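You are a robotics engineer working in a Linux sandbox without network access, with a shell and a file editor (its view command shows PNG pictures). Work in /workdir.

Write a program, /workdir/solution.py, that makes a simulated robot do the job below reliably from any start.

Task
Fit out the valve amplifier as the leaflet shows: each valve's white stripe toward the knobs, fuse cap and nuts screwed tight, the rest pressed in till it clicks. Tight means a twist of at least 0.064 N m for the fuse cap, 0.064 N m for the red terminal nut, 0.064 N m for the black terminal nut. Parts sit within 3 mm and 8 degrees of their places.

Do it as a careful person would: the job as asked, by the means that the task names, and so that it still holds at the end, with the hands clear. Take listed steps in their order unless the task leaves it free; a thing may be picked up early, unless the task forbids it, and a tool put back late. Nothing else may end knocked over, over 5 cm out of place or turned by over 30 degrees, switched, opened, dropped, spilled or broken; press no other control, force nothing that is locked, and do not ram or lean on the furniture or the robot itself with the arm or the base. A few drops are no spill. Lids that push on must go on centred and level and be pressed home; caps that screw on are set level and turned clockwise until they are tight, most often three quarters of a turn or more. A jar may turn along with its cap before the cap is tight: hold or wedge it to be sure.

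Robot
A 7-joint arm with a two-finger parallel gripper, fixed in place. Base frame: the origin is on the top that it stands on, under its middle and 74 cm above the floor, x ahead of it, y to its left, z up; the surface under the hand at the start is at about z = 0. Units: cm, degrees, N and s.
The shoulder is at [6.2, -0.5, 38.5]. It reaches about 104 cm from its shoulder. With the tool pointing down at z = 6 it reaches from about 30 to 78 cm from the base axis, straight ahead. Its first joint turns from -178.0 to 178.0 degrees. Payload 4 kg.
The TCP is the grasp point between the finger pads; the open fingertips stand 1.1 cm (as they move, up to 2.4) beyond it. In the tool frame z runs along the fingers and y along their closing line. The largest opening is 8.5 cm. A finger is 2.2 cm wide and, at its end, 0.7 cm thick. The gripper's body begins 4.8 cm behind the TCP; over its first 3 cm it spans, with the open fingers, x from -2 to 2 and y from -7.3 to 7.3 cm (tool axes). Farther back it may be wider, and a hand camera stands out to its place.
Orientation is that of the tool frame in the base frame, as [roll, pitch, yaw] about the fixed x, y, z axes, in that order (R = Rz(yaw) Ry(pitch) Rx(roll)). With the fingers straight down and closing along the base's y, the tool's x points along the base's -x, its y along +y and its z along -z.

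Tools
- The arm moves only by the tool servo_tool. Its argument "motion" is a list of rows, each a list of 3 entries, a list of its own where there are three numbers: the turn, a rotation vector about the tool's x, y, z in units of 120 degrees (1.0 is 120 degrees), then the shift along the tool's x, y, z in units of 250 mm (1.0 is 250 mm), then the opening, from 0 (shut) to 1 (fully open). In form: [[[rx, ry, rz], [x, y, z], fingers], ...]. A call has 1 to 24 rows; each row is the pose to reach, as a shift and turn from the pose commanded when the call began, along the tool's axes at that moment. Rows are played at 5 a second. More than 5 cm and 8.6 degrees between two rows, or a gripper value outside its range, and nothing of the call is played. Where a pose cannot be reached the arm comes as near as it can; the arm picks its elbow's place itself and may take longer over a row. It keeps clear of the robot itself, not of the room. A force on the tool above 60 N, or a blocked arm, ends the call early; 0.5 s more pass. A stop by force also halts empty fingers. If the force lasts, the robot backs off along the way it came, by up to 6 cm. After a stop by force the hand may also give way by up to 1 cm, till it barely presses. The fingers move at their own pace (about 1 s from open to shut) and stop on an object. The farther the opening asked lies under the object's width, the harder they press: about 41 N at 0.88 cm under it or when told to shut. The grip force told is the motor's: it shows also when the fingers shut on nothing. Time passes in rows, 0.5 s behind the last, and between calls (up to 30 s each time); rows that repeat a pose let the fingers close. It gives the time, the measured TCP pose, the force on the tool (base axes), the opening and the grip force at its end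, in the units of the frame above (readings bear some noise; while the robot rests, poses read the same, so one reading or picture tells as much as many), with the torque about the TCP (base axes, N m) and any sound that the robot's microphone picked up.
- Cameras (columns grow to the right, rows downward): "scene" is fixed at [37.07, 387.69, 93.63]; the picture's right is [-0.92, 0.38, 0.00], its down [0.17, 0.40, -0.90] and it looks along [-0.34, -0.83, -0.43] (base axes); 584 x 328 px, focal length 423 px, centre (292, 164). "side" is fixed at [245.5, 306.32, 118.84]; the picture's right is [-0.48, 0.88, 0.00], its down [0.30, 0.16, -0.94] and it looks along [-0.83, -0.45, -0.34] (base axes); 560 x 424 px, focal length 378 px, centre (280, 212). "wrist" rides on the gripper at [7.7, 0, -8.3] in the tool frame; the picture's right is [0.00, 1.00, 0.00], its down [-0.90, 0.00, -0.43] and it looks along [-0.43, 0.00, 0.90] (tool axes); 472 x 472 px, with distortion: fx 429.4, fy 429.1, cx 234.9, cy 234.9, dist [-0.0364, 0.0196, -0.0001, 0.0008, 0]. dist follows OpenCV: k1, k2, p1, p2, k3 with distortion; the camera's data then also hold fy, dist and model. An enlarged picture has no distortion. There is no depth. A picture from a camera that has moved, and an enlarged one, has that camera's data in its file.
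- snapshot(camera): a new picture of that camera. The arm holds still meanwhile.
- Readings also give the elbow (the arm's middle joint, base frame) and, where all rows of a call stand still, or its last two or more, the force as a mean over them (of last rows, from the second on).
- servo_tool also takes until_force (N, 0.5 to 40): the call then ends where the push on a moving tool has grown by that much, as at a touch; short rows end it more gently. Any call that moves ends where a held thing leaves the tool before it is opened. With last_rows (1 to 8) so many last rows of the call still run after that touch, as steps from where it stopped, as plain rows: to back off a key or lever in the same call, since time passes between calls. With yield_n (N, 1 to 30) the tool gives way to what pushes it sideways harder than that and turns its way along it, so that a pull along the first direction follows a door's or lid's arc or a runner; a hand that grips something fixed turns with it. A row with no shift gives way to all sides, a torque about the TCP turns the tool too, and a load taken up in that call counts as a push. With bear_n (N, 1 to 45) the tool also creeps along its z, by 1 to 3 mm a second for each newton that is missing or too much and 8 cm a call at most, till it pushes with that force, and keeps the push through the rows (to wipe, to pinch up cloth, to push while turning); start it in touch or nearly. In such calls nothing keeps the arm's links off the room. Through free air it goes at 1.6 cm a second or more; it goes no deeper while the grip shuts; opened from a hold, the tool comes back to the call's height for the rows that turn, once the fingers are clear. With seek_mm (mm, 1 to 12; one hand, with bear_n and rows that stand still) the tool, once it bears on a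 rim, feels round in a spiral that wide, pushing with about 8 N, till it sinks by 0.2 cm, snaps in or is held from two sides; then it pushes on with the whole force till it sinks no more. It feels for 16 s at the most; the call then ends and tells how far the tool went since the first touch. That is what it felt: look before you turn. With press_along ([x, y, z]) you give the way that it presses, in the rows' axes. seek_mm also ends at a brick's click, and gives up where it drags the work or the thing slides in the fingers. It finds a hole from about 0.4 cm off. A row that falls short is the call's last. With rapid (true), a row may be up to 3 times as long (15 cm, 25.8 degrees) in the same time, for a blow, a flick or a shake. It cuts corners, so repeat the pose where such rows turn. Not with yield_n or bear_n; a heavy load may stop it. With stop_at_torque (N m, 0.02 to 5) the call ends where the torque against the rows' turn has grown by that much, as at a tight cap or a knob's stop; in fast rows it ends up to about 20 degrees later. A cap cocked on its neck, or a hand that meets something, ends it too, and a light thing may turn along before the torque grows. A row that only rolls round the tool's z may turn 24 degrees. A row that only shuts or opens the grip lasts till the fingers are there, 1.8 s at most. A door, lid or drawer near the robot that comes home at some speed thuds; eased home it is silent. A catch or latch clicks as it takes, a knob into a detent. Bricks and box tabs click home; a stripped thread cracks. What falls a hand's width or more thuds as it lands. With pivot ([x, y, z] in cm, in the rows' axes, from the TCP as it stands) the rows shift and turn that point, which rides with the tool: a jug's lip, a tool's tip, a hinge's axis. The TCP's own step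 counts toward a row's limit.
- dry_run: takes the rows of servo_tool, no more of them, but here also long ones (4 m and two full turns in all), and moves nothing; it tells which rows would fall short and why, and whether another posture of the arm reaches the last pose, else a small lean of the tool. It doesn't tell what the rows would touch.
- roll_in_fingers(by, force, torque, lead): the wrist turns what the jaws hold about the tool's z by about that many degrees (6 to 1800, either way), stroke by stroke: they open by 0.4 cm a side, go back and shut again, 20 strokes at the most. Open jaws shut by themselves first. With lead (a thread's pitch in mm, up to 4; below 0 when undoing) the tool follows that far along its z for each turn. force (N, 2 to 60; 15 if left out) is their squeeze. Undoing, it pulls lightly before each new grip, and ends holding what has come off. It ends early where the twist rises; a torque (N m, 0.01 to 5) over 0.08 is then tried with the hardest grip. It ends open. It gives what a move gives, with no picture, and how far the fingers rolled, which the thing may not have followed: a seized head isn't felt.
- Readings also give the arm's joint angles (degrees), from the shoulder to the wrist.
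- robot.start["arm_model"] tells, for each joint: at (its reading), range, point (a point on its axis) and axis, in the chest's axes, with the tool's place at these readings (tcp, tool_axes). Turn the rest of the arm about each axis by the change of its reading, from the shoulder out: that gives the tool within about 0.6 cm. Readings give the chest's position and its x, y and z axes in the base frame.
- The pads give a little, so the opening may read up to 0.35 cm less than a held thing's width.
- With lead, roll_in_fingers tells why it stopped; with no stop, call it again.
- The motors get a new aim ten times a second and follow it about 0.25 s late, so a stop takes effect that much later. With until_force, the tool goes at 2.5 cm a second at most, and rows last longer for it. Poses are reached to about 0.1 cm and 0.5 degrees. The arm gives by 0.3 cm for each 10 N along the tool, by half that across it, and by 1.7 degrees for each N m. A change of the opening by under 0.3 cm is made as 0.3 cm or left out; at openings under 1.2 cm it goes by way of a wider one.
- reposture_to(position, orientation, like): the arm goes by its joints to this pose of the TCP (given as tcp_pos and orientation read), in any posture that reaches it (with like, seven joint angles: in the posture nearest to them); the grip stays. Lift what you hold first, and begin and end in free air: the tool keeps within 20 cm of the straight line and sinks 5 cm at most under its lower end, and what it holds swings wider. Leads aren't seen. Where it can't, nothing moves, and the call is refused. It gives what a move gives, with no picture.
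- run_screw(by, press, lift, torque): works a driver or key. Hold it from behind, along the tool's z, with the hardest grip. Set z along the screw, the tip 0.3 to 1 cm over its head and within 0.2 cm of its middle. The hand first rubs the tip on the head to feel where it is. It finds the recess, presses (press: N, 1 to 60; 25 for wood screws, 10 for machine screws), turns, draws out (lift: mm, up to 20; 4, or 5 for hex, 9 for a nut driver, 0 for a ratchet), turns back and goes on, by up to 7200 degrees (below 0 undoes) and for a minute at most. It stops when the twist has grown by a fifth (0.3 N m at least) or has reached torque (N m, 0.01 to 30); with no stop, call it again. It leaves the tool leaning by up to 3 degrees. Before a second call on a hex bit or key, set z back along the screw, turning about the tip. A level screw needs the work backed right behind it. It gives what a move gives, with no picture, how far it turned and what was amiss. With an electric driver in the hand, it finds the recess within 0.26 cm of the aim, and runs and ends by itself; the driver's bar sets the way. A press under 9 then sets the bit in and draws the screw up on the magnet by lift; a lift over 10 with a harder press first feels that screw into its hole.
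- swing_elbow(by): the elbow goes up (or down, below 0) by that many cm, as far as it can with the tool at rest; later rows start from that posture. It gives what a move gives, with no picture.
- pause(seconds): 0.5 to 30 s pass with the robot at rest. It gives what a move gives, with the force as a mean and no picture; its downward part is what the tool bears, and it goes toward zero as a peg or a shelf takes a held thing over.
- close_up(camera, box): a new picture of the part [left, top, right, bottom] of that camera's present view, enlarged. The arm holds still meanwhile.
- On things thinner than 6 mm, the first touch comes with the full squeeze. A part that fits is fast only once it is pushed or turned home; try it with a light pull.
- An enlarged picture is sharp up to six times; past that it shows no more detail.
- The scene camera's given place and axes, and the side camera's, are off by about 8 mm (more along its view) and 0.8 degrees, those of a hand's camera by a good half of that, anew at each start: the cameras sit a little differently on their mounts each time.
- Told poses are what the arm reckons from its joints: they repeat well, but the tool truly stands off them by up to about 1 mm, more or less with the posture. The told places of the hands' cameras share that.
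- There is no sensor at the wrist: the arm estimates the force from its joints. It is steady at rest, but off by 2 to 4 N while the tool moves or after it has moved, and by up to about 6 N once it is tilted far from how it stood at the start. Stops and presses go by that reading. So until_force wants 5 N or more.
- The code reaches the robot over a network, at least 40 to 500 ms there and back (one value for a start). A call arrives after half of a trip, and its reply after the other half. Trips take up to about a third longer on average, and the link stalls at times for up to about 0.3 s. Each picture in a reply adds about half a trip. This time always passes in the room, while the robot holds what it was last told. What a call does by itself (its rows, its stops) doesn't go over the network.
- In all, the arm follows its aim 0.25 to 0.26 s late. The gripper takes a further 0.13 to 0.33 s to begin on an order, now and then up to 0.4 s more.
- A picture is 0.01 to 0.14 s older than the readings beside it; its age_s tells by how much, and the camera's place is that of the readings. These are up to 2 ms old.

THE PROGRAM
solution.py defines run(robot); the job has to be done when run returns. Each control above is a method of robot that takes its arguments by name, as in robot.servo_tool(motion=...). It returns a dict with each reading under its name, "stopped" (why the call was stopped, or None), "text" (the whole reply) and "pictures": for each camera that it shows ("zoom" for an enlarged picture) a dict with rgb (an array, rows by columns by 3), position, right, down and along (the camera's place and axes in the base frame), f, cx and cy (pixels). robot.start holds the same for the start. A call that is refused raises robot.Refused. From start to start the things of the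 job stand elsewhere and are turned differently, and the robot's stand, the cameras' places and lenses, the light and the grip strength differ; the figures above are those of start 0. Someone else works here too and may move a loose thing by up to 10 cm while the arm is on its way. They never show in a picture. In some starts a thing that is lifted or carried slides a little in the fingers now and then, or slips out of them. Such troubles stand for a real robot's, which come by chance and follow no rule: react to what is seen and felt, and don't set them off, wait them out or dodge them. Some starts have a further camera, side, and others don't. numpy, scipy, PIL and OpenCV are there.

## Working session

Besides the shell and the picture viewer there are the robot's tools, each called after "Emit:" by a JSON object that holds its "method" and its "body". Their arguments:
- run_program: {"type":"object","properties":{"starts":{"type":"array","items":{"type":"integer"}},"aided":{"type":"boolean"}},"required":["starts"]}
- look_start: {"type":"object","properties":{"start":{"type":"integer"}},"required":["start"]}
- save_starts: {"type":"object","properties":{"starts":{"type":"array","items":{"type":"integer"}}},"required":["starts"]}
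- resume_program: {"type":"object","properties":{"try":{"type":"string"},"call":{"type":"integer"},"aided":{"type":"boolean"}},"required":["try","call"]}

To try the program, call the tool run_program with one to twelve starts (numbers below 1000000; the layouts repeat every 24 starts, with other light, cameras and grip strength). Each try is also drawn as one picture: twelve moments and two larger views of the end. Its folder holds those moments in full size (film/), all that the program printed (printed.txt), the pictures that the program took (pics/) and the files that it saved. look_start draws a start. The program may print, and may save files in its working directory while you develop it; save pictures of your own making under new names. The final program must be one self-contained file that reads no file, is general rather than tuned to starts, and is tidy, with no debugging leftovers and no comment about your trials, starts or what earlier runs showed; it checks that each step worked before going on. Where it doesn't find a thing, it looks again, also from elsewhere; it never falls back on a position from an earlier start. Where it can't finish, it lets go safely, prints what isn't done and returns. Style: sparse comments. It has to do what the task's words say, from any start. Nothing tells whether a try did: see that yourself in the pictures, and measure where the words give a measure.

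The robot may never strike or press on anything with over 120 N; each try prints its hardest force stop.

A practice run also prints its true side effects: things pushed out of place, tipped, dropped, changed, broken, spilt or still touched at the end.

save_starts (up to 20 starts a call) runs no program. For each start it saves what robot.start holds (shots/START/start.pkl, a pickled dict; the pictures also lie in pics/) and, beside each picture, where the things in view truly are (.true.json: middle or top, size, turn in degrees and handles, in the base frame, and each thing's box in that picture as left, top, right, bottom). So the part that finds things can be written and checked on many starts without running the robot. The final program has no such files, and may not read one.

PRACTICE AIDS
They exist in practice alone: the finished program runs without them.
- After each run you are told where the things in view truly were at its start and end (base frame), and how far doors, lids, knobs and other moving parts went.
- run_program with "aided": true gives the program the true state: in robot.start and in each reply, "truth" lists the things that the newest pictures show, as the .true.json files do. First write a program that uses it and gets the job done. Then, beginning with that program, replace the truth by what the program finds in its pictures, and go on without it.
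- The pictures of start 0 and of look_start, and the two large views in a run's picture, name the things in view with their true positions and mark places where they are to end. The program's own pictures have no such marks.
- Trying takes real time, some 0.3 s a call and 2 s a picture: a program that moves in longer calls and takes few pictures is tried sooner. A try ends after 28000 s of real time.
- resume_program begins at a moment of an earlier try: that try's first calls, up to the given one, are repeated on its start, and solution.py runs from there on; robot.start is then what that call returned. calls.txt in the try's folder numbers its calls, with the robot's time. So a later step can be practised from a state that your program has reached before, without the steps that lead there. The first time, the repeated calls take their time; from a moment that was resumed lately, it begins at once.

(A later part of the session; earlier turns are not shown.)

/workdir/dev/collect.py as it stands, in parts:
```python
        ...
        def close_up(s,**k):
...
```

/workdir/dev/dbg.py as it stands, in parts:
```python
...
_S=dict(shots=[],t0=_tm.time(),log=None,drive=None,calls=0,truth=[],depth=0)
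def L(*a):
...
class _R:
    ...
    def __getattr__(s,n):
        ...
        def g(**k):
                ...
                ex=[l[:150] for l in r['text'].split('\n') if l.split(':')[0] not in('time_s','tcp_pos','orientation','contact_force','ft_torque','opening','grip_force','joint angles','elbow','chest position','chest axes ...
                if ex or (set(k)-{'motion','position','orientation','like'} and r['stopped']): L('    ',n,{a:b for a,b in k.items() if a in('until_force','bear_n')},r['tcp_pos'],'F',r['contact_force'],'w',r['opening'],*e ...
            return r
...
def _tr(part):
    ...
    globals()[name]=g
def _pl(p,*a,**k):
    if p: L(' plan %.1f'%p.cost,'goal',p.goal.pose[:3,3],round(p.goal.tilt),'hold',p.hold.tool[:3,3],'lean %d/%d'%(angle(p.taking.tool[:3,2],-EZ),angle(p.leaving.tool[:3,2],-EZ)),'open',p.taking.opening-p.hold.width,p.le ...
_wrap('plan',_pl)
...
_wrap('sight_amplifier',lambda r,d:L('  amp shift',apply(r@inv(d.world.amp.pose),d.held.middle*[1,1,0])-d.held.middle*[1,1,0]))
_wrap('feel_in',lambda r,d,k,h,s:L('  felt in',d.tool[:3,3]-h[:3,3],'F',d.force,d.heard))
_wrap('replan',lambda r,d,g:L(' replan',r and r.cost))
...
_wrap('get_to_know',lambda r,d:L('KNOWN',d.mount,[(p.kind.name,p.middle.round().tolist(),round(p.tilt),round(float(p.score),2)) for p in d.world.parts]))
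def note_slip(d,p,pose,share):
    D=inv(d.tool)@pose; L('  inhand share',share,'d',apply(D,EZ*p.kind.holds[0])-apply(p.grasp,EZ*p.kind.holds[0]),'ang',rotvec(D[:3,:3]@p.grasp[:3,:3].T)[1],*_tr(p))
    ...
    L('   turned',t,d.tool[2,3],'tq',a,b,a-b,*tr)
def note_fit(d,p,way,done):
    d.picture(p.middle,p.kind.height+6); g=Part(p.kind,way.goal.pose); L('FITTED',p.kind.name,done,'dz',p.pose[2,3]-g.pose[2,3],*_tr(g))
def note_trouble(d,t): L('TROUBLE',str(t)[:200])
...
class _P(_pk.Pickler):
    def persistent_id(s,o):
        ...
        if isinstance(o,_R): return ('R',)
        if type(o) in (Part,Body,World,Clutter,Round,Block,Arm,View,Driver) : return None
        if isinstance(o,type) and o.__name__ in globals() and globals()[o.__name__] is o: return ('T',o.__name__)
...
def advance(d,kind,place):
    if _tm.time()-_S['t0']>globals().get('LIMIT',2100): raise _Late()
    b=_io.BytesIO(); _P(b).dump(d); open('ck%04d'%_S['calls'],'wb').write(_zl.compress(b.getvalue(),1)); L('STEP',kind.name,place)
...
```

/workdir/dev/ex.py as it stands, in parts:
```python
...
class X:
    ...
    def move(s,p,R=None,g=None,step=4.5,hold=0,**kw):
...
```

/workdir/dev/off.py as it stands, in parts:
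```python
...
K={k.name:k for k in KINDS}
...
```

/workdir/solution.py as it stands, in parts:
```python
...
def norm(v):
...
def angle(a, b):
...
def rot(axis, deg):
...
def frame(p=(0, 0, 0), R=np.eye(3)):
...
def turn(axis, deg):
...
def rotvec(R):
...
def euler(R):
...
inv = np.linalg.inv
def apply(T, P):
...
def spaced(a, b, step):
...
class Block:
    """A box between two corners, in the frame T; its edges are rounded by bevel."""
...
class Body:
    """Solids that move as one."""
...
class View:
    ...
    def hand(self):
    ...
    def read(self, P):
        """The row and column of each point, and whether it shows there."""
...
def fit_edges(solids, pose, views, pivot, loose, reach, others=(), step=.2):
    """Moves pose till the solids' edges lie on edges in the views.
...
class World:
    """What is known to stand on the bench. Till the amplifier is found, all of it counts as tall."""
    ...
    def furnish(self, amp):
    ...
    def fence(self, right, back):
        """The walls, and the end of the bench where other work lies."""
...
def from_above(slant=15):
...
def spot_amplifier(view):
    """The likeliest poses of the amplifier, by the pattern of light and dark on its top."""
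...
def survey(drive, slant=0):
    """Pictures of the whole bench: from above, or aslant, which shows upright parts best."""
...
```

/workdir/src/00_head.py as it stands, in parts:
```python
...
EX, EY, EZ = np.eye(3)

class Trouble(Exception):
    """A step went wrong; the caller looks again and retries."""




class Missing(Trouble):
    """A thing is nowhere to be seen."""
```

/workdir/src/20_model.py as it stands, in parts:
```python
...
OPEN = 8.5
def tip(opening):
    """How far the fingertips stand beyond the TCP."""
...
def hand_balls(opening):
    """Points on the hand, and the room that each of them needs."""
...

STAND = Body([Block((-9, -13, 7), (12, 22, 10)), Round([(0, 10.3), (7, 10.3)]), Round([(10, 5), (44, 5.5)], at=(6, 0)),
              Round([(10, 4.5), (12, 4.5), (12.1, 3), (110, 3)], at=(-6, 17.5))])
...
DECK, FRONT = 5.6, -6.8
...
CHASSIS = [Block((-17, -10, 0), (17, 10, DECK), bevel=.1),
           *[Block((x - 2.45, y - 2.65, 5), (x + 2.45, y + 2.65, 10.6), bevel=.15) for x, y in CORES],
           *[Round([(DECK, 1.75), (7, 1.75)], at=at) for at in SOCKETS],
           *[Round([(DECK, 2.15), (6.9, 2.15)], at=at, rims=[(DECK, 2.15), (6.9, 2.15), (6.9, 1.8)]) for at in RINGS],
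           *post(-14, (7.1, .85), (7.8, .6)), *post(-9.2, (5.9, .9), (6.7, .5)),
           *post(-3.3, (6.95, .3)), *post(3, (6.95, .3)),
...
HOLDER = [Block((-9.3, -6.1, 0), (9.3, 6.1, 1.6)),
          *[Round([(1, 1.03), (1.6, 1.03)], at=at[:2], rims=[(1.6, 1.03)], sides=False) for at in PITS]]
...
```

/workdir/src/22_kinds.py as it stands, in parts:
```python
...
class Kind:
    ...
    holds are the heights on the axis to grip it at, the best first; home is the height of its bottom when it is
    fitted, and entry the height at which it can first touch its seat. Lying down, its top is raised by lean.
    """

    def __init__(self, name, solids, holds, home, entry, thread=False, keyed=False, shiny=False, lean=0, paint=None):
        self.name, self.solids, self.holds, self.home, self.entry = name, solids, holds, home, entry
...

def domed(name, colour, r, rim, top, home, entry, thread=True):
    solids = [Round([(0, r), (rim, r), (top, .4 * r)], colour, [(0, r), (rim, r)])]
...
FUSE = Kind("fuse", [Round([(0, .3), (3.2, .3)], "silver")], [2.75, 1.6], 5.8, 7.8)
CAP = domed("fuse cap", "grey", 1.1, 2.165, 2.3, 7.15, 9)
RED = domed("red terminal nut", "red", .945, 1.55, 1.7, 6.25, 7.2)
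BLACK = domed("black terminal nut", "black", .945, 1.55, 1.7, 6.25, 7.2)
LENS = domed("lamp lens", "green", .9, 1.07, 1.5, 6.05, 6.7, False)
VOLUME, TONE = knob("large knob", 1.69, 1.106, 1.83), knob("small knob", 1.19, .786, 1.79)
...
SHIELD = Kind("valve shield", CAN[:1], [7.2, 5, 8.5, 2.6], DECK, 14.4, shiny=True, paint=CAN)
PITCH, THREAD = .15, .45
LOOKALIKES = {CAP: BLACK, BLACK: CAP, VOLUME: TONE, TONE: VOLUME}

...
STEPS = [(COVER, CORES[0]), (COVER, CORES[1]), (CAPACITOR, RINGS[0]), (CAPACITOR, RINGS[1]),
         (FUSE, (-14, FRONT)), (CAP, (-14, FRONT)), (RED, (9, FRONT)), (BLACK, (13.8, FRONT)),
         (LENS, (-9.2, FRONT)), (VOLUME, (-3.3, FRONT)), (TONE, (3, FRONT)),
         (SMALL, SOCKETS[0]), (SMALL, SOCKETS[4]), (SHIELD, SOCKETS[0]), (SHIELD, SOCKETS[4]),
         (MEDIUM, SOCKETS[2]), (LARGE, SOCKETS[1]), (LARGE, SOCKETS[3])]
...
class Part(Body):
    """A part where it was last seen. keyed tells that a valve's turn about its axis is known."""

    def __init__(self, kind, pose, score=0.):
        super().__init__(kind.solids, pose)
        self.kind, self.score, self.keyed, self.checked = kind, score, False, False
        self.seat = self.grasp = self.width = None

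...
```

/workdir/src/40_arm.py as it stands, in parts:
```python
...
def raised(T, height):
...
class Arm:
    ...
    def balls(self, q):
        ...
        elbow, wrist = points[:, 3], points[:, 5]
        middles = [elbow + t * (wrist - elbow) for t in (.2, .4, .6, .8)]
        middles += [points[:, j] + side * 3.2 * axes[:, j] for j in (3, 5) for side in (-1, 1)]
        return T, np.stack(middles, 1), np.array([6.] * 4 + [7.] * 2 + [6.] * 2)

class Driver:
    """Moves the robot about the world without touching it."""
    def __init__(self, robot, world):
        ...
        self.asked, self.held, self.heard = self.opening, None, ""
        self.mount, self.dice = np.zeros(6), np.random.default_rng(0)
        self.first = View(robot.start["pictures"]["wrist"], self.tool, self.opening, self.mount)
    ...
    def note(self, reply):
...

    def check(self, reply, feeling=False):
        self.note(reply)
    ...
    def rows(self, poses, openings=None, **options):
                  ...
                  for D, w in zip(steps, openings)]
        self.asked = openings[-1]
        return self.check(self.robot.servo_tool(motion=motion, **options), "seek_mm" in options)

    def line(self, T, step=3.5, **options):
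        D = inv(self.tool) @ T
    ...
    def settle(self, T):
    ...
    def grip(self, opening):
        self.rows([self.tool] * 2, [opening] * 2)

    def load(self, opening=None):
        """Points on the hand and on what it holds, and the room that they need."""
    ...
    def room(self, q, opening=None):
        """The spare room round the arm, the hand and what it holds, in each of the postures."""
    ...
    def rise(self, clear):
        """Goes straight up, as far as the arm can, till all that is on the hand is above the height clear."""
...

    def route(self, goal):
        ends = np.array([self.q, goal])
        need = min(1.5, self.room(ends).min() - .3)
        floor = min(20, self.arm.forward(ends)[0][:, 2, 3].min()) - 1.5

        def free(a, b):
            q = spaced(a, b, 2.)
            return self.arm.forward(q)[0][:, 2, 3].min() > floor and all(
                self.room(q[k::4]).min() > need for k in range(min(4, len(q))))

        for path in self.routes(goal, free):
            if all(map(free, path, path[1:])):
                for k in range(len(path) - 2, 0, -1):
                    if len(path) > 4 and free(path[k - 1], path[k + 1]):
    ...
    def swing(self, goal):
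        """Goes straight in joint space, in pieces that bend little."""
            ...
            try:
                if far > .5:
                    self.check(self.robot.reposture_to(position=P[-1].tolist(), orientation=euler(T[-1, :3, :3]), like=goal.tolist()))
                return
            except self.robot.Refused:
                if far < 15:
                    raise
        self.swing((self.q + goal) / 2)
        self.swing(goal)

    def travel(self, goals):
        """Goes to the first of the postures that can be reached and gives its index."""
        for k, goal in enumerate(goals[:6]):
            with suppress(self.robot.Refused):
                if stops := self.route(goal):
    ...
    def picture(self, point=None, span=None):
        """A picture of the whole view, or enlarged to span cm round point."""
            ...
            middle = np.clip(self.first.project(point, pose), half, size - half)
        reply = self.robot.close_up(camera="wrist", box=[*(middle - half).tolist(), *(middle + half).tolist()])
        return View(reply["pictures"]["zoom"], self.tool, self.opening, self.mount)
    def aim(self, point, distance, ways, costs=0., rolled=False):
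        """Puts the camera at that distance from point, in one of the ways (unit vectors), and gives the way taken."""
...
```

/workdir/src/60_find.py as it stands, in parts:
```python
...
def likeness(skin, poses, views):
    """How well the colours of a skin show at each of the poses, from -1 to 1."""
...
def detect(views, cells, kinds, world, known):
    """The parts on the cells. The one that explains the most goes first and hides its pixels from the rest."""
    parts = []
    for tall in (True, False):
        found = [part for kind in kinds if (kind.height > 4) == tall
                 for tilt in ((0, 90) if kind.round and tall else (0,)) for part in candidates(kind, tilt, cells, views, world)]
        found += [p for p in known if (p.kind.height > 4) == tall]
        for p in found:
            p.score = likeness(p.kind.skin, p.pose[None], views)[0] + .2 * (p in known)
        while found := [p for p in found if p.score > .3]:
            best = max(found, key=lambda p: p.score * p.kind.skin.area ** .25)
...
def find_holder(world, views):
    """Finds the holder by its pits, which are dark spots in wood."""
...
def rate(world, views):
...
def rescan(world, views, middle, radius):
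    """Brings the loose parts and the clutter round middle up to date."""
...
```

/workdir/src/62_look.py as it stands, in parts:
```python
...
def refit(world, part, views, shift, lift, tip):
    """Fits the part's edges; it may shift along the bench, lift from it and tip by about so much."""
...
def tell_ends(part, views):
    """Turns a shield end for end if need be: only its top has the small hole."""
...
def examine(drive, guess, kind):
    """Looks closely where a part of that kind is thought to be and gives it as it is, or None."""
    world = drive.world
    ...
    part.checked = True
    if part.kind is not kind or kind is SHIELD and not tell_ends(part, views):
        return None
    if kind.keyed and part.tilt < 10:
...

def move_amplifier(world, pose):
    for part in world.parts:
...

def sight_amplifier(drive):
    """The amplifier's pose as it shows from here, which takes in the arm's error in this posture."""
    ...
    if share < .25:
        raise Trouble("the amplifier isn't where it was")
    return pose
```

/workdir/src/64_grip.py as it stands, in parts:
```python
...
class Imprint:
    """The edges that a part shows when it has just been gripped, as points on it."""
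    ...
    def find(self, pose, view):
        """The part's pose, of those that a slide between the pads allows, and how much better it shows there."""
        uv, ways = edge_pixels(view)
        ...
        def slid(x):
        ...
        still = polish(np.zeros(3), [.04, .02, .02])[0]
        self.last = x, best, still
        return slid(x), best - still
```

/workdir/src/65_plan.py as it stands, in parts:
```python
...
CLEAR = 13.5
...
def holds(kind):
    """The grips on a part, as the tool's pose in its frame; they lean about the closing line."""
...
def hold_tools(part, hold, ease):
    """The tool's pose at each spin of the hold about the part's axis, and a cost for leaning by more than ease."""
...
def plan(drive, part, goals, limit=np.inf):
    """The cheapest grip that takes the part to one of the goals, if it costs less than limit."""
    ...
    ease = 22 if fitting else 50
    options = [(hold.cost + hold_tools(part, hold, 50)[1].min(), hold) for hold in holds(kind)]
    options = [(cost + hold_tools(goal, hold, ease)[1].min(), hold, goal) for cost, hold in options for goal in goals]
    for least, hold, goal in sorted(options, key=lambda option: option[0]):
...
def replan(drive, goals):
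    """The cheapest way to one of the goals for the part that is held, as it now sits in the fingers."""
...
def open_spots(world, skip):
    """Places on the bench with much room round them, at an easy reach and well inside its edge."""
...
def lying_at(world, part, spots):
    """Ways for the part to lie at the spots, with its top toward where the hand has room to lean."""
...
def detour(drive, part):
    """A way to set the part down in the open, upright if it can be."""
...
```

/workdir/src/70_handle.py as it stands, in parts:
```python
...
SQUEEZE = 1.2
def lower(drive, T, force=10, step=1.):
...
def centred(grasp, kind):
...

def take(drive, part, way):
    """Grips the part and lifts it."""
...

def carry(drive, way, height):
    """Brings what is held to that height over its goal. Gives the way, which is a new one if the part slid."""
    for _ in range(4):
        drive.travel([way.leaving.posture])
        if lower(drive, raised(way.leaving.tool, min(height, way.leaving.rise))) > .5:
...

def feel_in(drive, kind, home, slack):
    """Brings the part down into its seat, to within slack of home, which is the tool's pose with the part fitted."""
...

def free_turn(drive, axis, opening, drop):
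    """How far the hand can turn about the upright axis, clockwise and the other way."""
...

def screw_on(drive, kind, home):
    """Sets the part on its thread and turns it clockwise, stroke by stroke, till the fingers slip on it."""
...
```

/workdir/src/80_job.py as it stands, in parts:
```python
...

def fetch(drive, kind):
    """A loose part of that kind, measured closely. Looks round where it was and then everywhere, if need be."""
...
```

```bash
cd /workdir; export OMP_NUM_THREADS=1 OPENBLAS_NUM_THREADS=1; cp -r src /tmp/src_bak4; cat > /tmp/ed.py <<'E'
def sub(f,a,b):
    f='/workdir/'+(f if '/' in f else 'src/'+f); s=open(f).read(); assert s.count(a)==1,(f,s.count(a),a[:60]); open(f,'w').write(s.replace(a,b))
def fn(f,start,end,new):
    f='/workdir/'+(f if '/' in f else 'src/'+f); s=open(f).read(); assert s.count(start)==1,(f,s.count(start),start); i=s.index(start); j=s.index(end,i+len(start)) if end else len(s); open(f,'w').write(s[:i]+new+s[j:])
E
cp /tmp/ed.py dev/ed.py; cat > /tmp/a.py <<'E'
exec(open('/workdir/dev/ed.py').read())
fn('00_head.py','class Trouble',None,'''class Trouble(Exception):
    """A step went wrong; the caller looks again and retries."""


class Blocked(Trouble):
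    """The robot refused a move."""


class Shifted(Trouble):
    """The amplifier isn't where it was."""


class Missing(Trouble):
    """A thing is nowhere to be seen."""
''')
sub('20_model.py','Block((-9, -13, 7), (12, 22, 10))','Block((-9.2, -13.2, 6.8), (12.2, 22.2, 10.2))')
# kinds
sub('22_kinds.py','''fitted, and entry the height at which it can first touch its seat. Lying down, its top is raised by lean.''','''fitted, and entry the height at which it can first touch its seat. thread is the length and the pitch of its
    thread. Lying down, its top is raised by lean.''')
sub('22_kinds.py','home, entry, thread=False, keyed','home, entry, thread=None, keyed')
sub('22_kinds.py','home, entry, thread=True)','home, entry, thread=None)')
sub('22_kinds.py','2.3, 7.15, 9)','2.3, 7.15, 9, (.45, .15))')
sub('22_kinds.py','"red", .945, 1.55, 1.7, 6.25, 7.2)','"red", .945, 1.55, 1.7, 6.1, 7.2, (.6, .08))')
sub('22_kinds.py','"black", .945, 1.55, 1.7, 6.25, 7.2)','"black", .945, 1.55, 1.7, 6.1, 7.2, (.6, .08))')
sub('22_kinds.py','6.05, 6.7, False)','6.05, 6.7)')
sub('22_kinds.py','PITCH, THREAD = .15, .45\n','')
sub('22_kinds.py','''    """A part where it was last seen. keyed tells that a valve's turn about its axis is known."""''','''    """A part where it was last seen.

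    keyed tells that a valve's turn about its axis is known, seat where it has been put, and fast that it holds there.
    """''')
sub('22_kinds.py','''self.kind, self.score, self.keyed, self.checked = kind, score, False, False
        self.seat = self.grasp = self.width = None''','''self.kind, self.score = kind, score
        self.keyed = self.checked = self.fast = False
        self.seat = self.grasp = self.width = self.imprint = None''')
# arm
sub('40_arm.py','''        middles = [elbow + t * (wrist - elbow) for t in (.2, .4, .6, .8)]
''','''        middles = [elbow + t * (end - elbow) for end, ts in ((wrist, (.2, .4, .6, .8)), (self.shoulder, (.2, .38, .56))) for t in ts]
''')
sub('40_arm.py','np.array([6.] * 4 + [7.] * 2','np.array([6.] * 7 + [7.] * 2')
sub('40_arm.py','''self.mount, self.dice = np.zeros(6), np.random.default_rng(0)''','''self.mount, self.dice, self.whim = np.zeros(6), np.random.default_rng(0), 0''')
fn('40_arm.py','    def check(self','    def line(self','''    def call(self, control, **arguments):
        try:
            return getattr(self.robot, control)(**arguments)
        except self.robot.Refused as refusal:
            raise Blocked(str(refusal)) from None

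    def check(self, reply, feeling=False):
        self.note(reply)
        self.heard += str(reply.get("heard") or "")
        if self.held and self.opening < self.asked + .25 < self.held.width:
            lost, self.held = self.held.kind, None
            self.world.parts.append(Part(lost, frame(self.tool[:3, 3] * [1, 1, 0]), 2))
            raise Trouble(f"the {lost.name} slipped out")
        if reply["stopped"] and not feeling and "was asked" not in reply["stopped"]:
            raise Trouble(reply["stopped"])
        return bool(reply["stopped"])

    def motion(self, poses, opening):
        return [[(rotvec(D[:3, :3]) / 120).tolist(), (D[:3, 3] / 25).tolist(), float(np.clip(opening / OPEN, 0, 1))]
                for D in inv(self.tool) @ np.array(poses)]

    def rows(self, poses, **options):
        """Plays poses as steps from the measured pose. Tells whether a stop that was asked for ended the call."""
        return self.check(self.call("servo_tool", motion=self.motion(poses, self.asked), **options), "seek_mm" in options)

''')
sub('40_arm.py','''        self.rows([self.tool] * 2, [opening] * 2)''','''        self.asked = opening
        self.rows([self.tool] * 2)''')
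fn('40_arm.py','    def route(self, goal)','        for path in self.routes','''    def route(self, goal):
        ends = np.array([self.q, goal])
        tight, floor = self.room(ends) - .3, min(20, self.arm.forward(ends)[0][:, 2, 3].min()) - 1.5
        if tight[1] < -.8:
            return None

        def free(a, b):
            q = spaced(a, b, 2.)
            need = np.minimum(1.5, (tight + .03 * norm(q[:, None] - ends)).min(1))
            return self.arm.forward(q)[0][:, 2, 3].min() > floor and all(
                (self.room(q[k::4]) > need[k::4]).all() for k in range(min(4, len(q))))

''')
fn('40_arm.py','            try:\n                if far > .5','        self.swing((self.q + goal) / 2)','''            try:
                if far > .5:
                    self.check(self.call("reposture_to", position=P[-1].tolist(), orientation=euler(T[-1, :3, :3]), like=goal.tolist()))
                return
            except Blocked:
                if far < 15:
                    if "in reach" not in self.call("dry_run", motion=self.motion(T[1:], self.asked))["text"]:
                        raise
                    self.rows(T[1:])
                    return
''')
sub('40_arm.py','with suppress(self.robot.Refused):','with suppress(Blocked):')
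sub('40_arm.py','reply = self.robot.close_up(camera="wrist", box','reply = self.call("close_up", camera="wrist", box')
# find
sub('60_find.py','''        found += [p for p in known if (p.kind.height > 4) == tall]
        for p in found:
            p.score = likeness(p.kind.skin, p.pose[None], views)[0] + .2 * (p in known)
''','''        found += [p for p in known if (p.kind.height > 4) == tall]
        for p in found:
            judge(p)
''')
sub('60_find.py','''                    p.score = likeness(p.kind.skin, p.pose[None], views)[0] + .2 * (p in known)
    return parts''','''                    judge(p)
    return parts''')
sub('60_find.py','''    parts = []
    for tall''','''    def judge(part):
        part.score = likeness(part.kind.skin, part.pose[None], views)[0] + .2 * (part in known) + .2 * part.checked

    parts = []
    for tall''')
sub('62_look.py','''raise Trouble("the amplifier isn't where it was")''','''raise Shifted("the amplifier isn't where it was")''')
fn('62_look.py','def move_amplifier','def sight_amplifier','''def follow_amplifier(drive):
    """Finds the amplifier again, with all that is fitted to it."""
    world, pose = drive.world, drive.world.amp.pose
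    for distance, reach in ((50, 1.2), (30, .5)):
        drive.aim(apply(pose, DECK * EZ), distance, *from_above())
        view = drive.picture()
        pose, share = max((fit_edges(CHASSIS, seed, [view], seed, np.multiply([2, 2, .001, .01, .01, 4], reach), reach, step=.4)
                           for seed in [pose, *spot_amplifier(view)]), key=lambda found: found[1])
    if share > .25:
        for part in world.parts:
            if part.seat:
                part.pose = pose @ inv(world.amp.pose) @ part.pose
        world.amp.pose = pose


''')
sub('62_look.py','''    """Looks closely where a part of that kind is thought to be and gives it as it is, or None."""''','''    """Looks closely where a part of that kind is thought to be and gives what is there, or None."""''')
sub('62_look.py','''    if part.kind is not kind or kind is SHIELD and not tell_ends(part, views):
        return None''','''    if kind is SHIELD and not tell_ends(part, views):
        return None''')
sub('64_grip.py','35, 70','80, 160')
sub('64_grip.py','''        self.last = x, best, still
        return slid(x), best - still''','''        note_slip(x, best, still)
        return slid(x) if best > max(still + .12, .25) else pose''')
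sub('64_grip.py','''"""The part's pose, of those that a slide between the pads allows, and how much better it shows there."""''','''"""The part's pose in the view: the one given, unless it shows clearly that it has slid between the pads."""''')
sub('65_plan.py','''    options = [(hold.cost + hold_tools(part, hold, 50)[1].min(), hold) for hold in holds(kind)]
''','''    options = [hold._replace(cost=hold.cost + drive.whim * drive.dice.random()) for hold in holds(kind)]
    options = [(hold.cost + hold_tools(part, hold, 50)[1].min(), hold) for hold in options]
''')
# handling
fn('70_handle.py','def take(','def carry(','''def check_place(drive, part):
    """Refines the pose of a part that lies just under the hand."""
    before, view = part.pose, drive.picture(part.middle, part.kind.height + 5)
    rate(drive.world, [view])
    share = refit(drive.world, part, [view], .2, .03, .01)
    if share < .25 or share < .6 and likeness(part.kind.skin, part.pose[None], [view])[0] < -.2:
        part.pose = before
        raise Trouble(f"the {part.kind.name} has moved")


def held_picture(drive):
    part = drive.held
    part.pose = drive.tool @ part.grasp
    return drive.picture(part.middle, part.kind.height + 5)


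def take(drive, part, way):
    """Comes down on the part and grips it."""
    kind, stance, before = part.kind, way.taking, part.pose
    drive.grip(stance.opening)
    drive.travel([stance.posture])
    fingers = apply(stance.tool, hand_balls(round(stance.opening, 1))[0])
    gap = min(apply(part.pose, kind.hull)[:, 2].max() + .8 - fingers[:, 2].min(), stance.rise)
    if lower(drive, raised(stance.tool, gap)) > .5:
        raise Trouble("something is in the way")
    if not part.seat:
        check_place(drive, part)
    tool = part.pose @ inv(before) @ stance.tool
    drive.settle(raised(tool, gap))
    if lower(drive, tool) > .4:
        raise Trouble("something is in the way")
    drive.settle(tool)
    drive.grip(max(way.hold.width - SQUEEZE, 0))
    if not max(way.hold.width - .5, .3) < drive.opening < way.hold.width + .25:
        part.seat = None
        raise Trouble(f"the grip on the {kind.name} failed")
    part.grasp, part.width, drive.held = centred(inv(drive.tool) @ part.pose, kind), way.hold.width, part
    drive.world.parts.remove(part)
    part.imprint = Imprint(part, held_picture(drive))


def has_slid(drive):
    """Sees how the part sits in the fingers, and tells whether that has changed much."""
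    part, view = drive.held, held_picture(drive)
    before, part.pose = part.pose, part.imprint.find(part.pose, view)
    part.grasp = inv(drive.tool) @ part.pose
    return norm((part.pose - before)[:3, 3]) > .3 or angle(part.pose[:3, 2], before[:3, 2]) > 3


''')
sub('70_handle.py','''    for _ in range(4):
        drive.travel([way.leaving.posture])''','''    drive.line(raised(drive.tool, way.taking.rise if way.taking else 0))
    for _ in range(4):
        drive.travel([way.leaving.posture])''')
fn('70_handle.py','def feel_in(','def free_turn','''def feel_in(drive, goal, home, slack):
    """Brings the part down into its seat, to about slack over home, which is the tool's pose with the part fitted."""
    kind = goal.kind
    drive.settle(raised(home, kind.entry - kind.home + .5))
    if lower(drive, raised(home, -.1), 7, .5) > slack:
        drive.rows([drive.tool] * 3, bear_n=10, seek_mm=5, press_along=(-drive.tool[2, :3]).tolist())
    if drive.tool[2, 3] - home[2, 3] > slack + .2:
        raise Trouble(f"the {kind.name} doesn't go in")
    drive.held.seat = goal.seat


def press(drive):
    """Presses down, harder step by step, till it clicks, and takes the load off again."""
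    for _ in range(8):
        if "snap" in drive.heard or drive.force[2] > 45:
            break
        drive.line(down_by(drive, .25))
        note_press(drive)
    if drive.force[2] > 8:
        drive.line(down_by(drive, (4 - drive.force[2]) / 36))
    return "snap" in drive.heard


''')
fn('70_handle.py','def screw_on(',None,'''def screw_on(drive, goal, home):
    """Sets the part on its thread and turns it clockwise, stroke by stroke, till the fingers slip on it."""
    part, (length, pitch) = drive.held, goal.kind.thread
    axis = frame((home @ part.grasp)[:3, 3])
    forward, back = free_turn(drive, axis, part.width + .7, drive.tool[2, 3] - home[2, 3])
    if (stroke := forward + back) < 16:
        raise Trouble("no room to turn")
    drive.rows(arc(drive, axis, back))
    start = axis @ turn(EZ, back) @ inv(axis) @ home
    if not part.seat:
        feel_in(drive, goal, start, length + .12)
    height, posture, twists = drive.tool[2, 3] - start[2, 3], drive.q, [0, 0]
    for _ in range(4500 // stroke):
        drop = np.clip(height, 0, pitch * stroke / 360)
        drive.grip(part.width - SQUEEZE)
        drive.rows(arc(drive, axis, -stroke, drop + .1))
        loaded, height = twist_about(drive, axis), height - drop
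        drive.grip(part.width + .7)
        twists.append(loaded - twist_about(drive, axis))
        note_turn(drive, stroke * (len(twists) - 2), loaded, twist_about(drive, axis))
        if min(twists[-3:]) > .07 and np.mean(twists[-3:]) > .13:
            drive.rows(arc(drive, axis, forward))
            return True
        drive.rows(arc(drive, axis, stroke))
        drive.line(raised(start, height))
        if np.abs(drive.q - posture).max() > 20:
            break
    drive.rows(arc(drive, axis, -back))
    return False


def fit(drive, way):
    """Puts what is held into its seat, unless it is there, and makes it fast."""
    world, part, kind = drive.world, drive.held, drive.held.kind
    if part.seat:
        home = down_by(drive, part.pose[2, 3] - way.goal.pose[2, 3])
    else:
        way = carry(drive, way, kind.entry - kind.home + 2)
        home = sight_amplifier(drive) @ inv(world.amp.pose) @ target(drive, way)
    drive.heard = ""
    if kind.thread:
        part.fast = screw_on(drive, way.goal, home)
    else:
        if not part.seat:
            feel_in(drive, way.goal, home, .35)
        part.fast = press(drive) or kind is FUSE
    if not part.fast:
        raise Trouble(f"the {kind.name} isn't fast")
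    let_go(drive, min(way.leaving.opening, part.width + (.7 if kind.thread else 1.2)))
    drive.line(raised(drive.tool, way.leaving.rise))
    note_fit(drive, part, way, part.fast)
    part.pose = way.goal.pose
''')
fn('80_job.py','def fetch(',None,'''def look_everywhere(drive):
    world, views = drive.world, survey(drive) + survey(drive, 45)
    rate(world, views)
    find_holder(world, views)
    rescan(world, views, np.zeros(3), 200)


def fetch(drive, kind):
    """A loose part of that kind, measured closely. Looks round where it was and then everywhere, if need be."""
    world, lost, surveyed = drive.world, None, False

    def promise(part):
        return part.score + 2 * (part.kind is kind) + (lost is not None and norm(part.middle - lost) < 14)

    for _ in range(12):
        guess = max((p for p in world.parts if not p.seat and (p.kind is kind or p.kind is LOOKALIKES.get(kind) and not p.checked)),
                    key=promise, default=None)
        if not guess:
            if surveyed:
                break
            look_everywhere(drive)
            surveyed = True
        elif not (part := examine(drive, guess, kind)):
            lost = guess.middle
            drive.aim(lost * [1, 1, 0], 40, *from_above())
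            rescan(world, [drive.picture()], lost, 16)
        elif part.kind is kind:
            return part
    raise Missing(f"no {kind.name} is in sight")


def make_room(drive, part):
    """Puts one of the part's neighbours aside."""
    gaps = {p: part.distance(apply(p.pose, p.kind.hull), 9).min() for p in drive.world.parts if p is not part and not p.seat}
    for guess in sorted(gaps, key=gaps.get)[:3]:
        if gaps[guess] < 7 and (other := examine(drive, guess, guess.kind)) and (way := detour(drive, other)):
            take(drive, other, way)
            return set_down(drive, way)
    raise Trouble(f"no way to grip the {part.kind.name}")


def advance(drive, kind, place):
    """Takes a part to its seat, or nearer to it."""
    world = drive.world
    part = next((p for p in world.parts if p.kind is kind and p.seat == place), None) or fetch(drive, kind)
    seat = Part(kind, world.amp.pose @ frame((*place, kind.home)))
    seat.seat = place

    def direct(limit):
        return plan(drive, part, [seat], limit + drive.whim) if part.keyed or not kind.keyed else None

    way = direct(np.inf) if part.seat else direct(20 if part.tilt < 45 else 7) or detour(drive, part) or direct(np.inf)
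    if not way:
        return make_room(drive, part)
    take(drive, part, way)
    (fit if way.goal is seat else set_down)(drive, way)


def recover(drive):
    """Gets the hand empty and into free air."""
    world, part = drive.world, drive.held
    if part and not part.seat:
        with suppress(Trouble):
            drive.rise(CLEAR)
            has_slid(drive)
            spots = open_spots(world, None)
            upright = [Part(part.kind, frame(spot)) for spot in spots]
            if way := replan(drive, upright) or replan(drive, lying_at(world, part, spots)):
                set_down(drive, way)
        if drive.held:
            with suppress(Trouble):
                lower(drive, down_by(drive, apply(drive.tool, drive.load()[0])[:, 2].min() + .5), 6)
    with suppress(Trouble):
        if drive.held:
            let_go(drive, min(part.width + .8, OPEN))
        elif drive.opening > drive.asked + .2:
            drive.grip(min(drive.opening + 1.2, OPEN))
        drive.rise(CLEAR + 2)


def steps_left(world):
    return [(kind, place) for kind, place in STEPS if not any(p.kind is kind and p.seat == place and p.fast for p in world.parts)]


def work(drive):
    tries = 0
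    while (steps := steps_left(drive.world)) and tries < 12:
        try:
            advance(drive, *steps[0])
        except Missing:
            raise
        except Trouble as trouble:
            note_trouble(drive, trouble)
            drive.whim += 1
            recover(drive)
            if isinstance(trouble, Shifted):
                follow_amplifier(drive)
        tries += 1
        if steps_left(drive.world) != steps:
            tries = drive.whim = 0


def run(robot):
    drive = Driver(robot, World())
    try:
        get_to_know(drive)
        work(drive)
    except Trouble as trouble:
        print(f"Stopped: {trouble}.")
    recover(drive)
    with suppress(Trouble):
        drive.rise(CLEAR + 12)
    if steps := steps_left(drive.world):
        print("Not done:", ", ".join(kind.name for kind, _ in steps))
''')
# dev hooks
fn('dev/dbg.py','def note_slip','def note_fit','''def note_slip(x,best,still):
    p=_S['drive'].held; L('  inhand SLID' if best>max(still+.12,.25) else '  inhand',x*[1,15,1],best,still,len(p.imprint.points),*_tr(p))
def note_turn(d,t,a,b): L('   turned',t,d.tool[2,3],'tq',a,b,a-b)
def note_press(d): L('   press',d.held.kind.name,d.tool[2,3],d.force[2],d.heard)
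''')
sub('dev/dbg.py',"lambda r,d,k,h,s:L('  felt in'","lambda r,d,k,h,s:L('  felt in'")
sub('dev/dbg.py',"'LIMIT',2100","'LIMIT',4200")
sub('dev/dbg.py',"if ex or (set(k)","if n=='dry_run': L('   dry_run',r['text'][:80])\n                elif ex or (set(k)")
sub('dev/dbg.py',"if not l.startswith" if 0 else "def _pl(p,*a,**k):\n    if p:","def _pl(p,*a,**k):\n    if p:")
sub('dev/dbg.py',"Arm,View,Driver)","Arm,View,Driver,Imprint)")
E
python3 /tmp/a.py && dev/build.sh dev/dbg.py && python3 -m pyflakes solution.py 2>/dev/null | head
cat > dev/tplan.py <<'E'
exec(open('/workdir/dev/off.py').read())
TP=pickle.load(open('/workdir/dev/truepose.pkl','rb'))
def mk(n):
    d=load(n); w=World(); w.furnish(d['amp']); w.fence(43,38); w.explored=True; w.parts=[Part(K[a],T) for a,T in TP[n]]
    for t in d['truth']:
        if t['name']=='valve holder': w.holder=Body(HOLDER,frame([*t['centre'][:2],0],rot(EZ,t['yaw'])))
    class R: start=dict(d['start'],pictures=pickle.load(open('/workdir/shots/0/start.pkl','rb'))['pictures'])
    return Driver(R,w),w
def desc(p): 
    return 'none' if not p else '%.1f h%.1f lean%d/%d o+%.1f'%(p.cost,apply(p.hold.tool,EZ*(tip(p.hold.width)-1))[2],angle(p.taking.tool[:3,2],-EZ),angle(p.leaving.tool[:3,2],-EZ),p.taking.opening-p.hold.width)
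if __name__=='__main__':
  for n in map(int,sys.argv[1:]):
    dr,w=mk(n); print('==',n)
    for kind,at in STEPS:
        t0=time.time(); part=[p for p in w.parts if p.kind is kind and not p.seat][0]
        goal=Part(kind,w.amp.pose@frame((*at,kind.home))); goal.seat=at; o=[]
        for _ in range(3):
            p=plan(dr,part,[goal],7 if part.tilt>45 else 20) if part.tilt<45 or not kind.keyed else None
            if p: o.append('SEAT '+desc(p)); break
            p=detour(dr,part)
            o.append(('via ' if p and p.goal.tilt<45 else 'LAY ')+desc(p))
            if not p: break
            part.pose=p.goal.pose
        part.pose=goal.pose; part.seat=at
        if os.environ.get('V') or not p or max(float(x.split()[1]) for x in o)>12 or not o[-1].startswith('SEAT'): print(' ',kind.name,'%.0fs'%(time.time()-t0),o,flush=True)
E
(timeout 500 python3 dev/tplan.py 0 3 5 > /tmp/p1.txt 2>&1 &  timeout 500 python3 dev/tplan.py 11 13 14 16 > /tmp/p2.txt 2>&1; wait); cat /tmp/p1.txt /tmp/p2.txt | cut -c1-200
```

```text
== 0
== 3
== 5
  small knob 1s ['SEAT 16.4 h1.6 lean44/44 o+2.2']
== 11
  small valve 4s ['via 21.5 h6.5 lean35/59 o+2.2', 'SEAT 0.7 h5.3 lean0/0 o+2.2']
== 13
  small valve 5s ['via 20.4 h3.0 lean35/59 o+2.2', 'SEAT 0.4 h5.3 lean0/0 o+2.2']
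== 14
== 16
```

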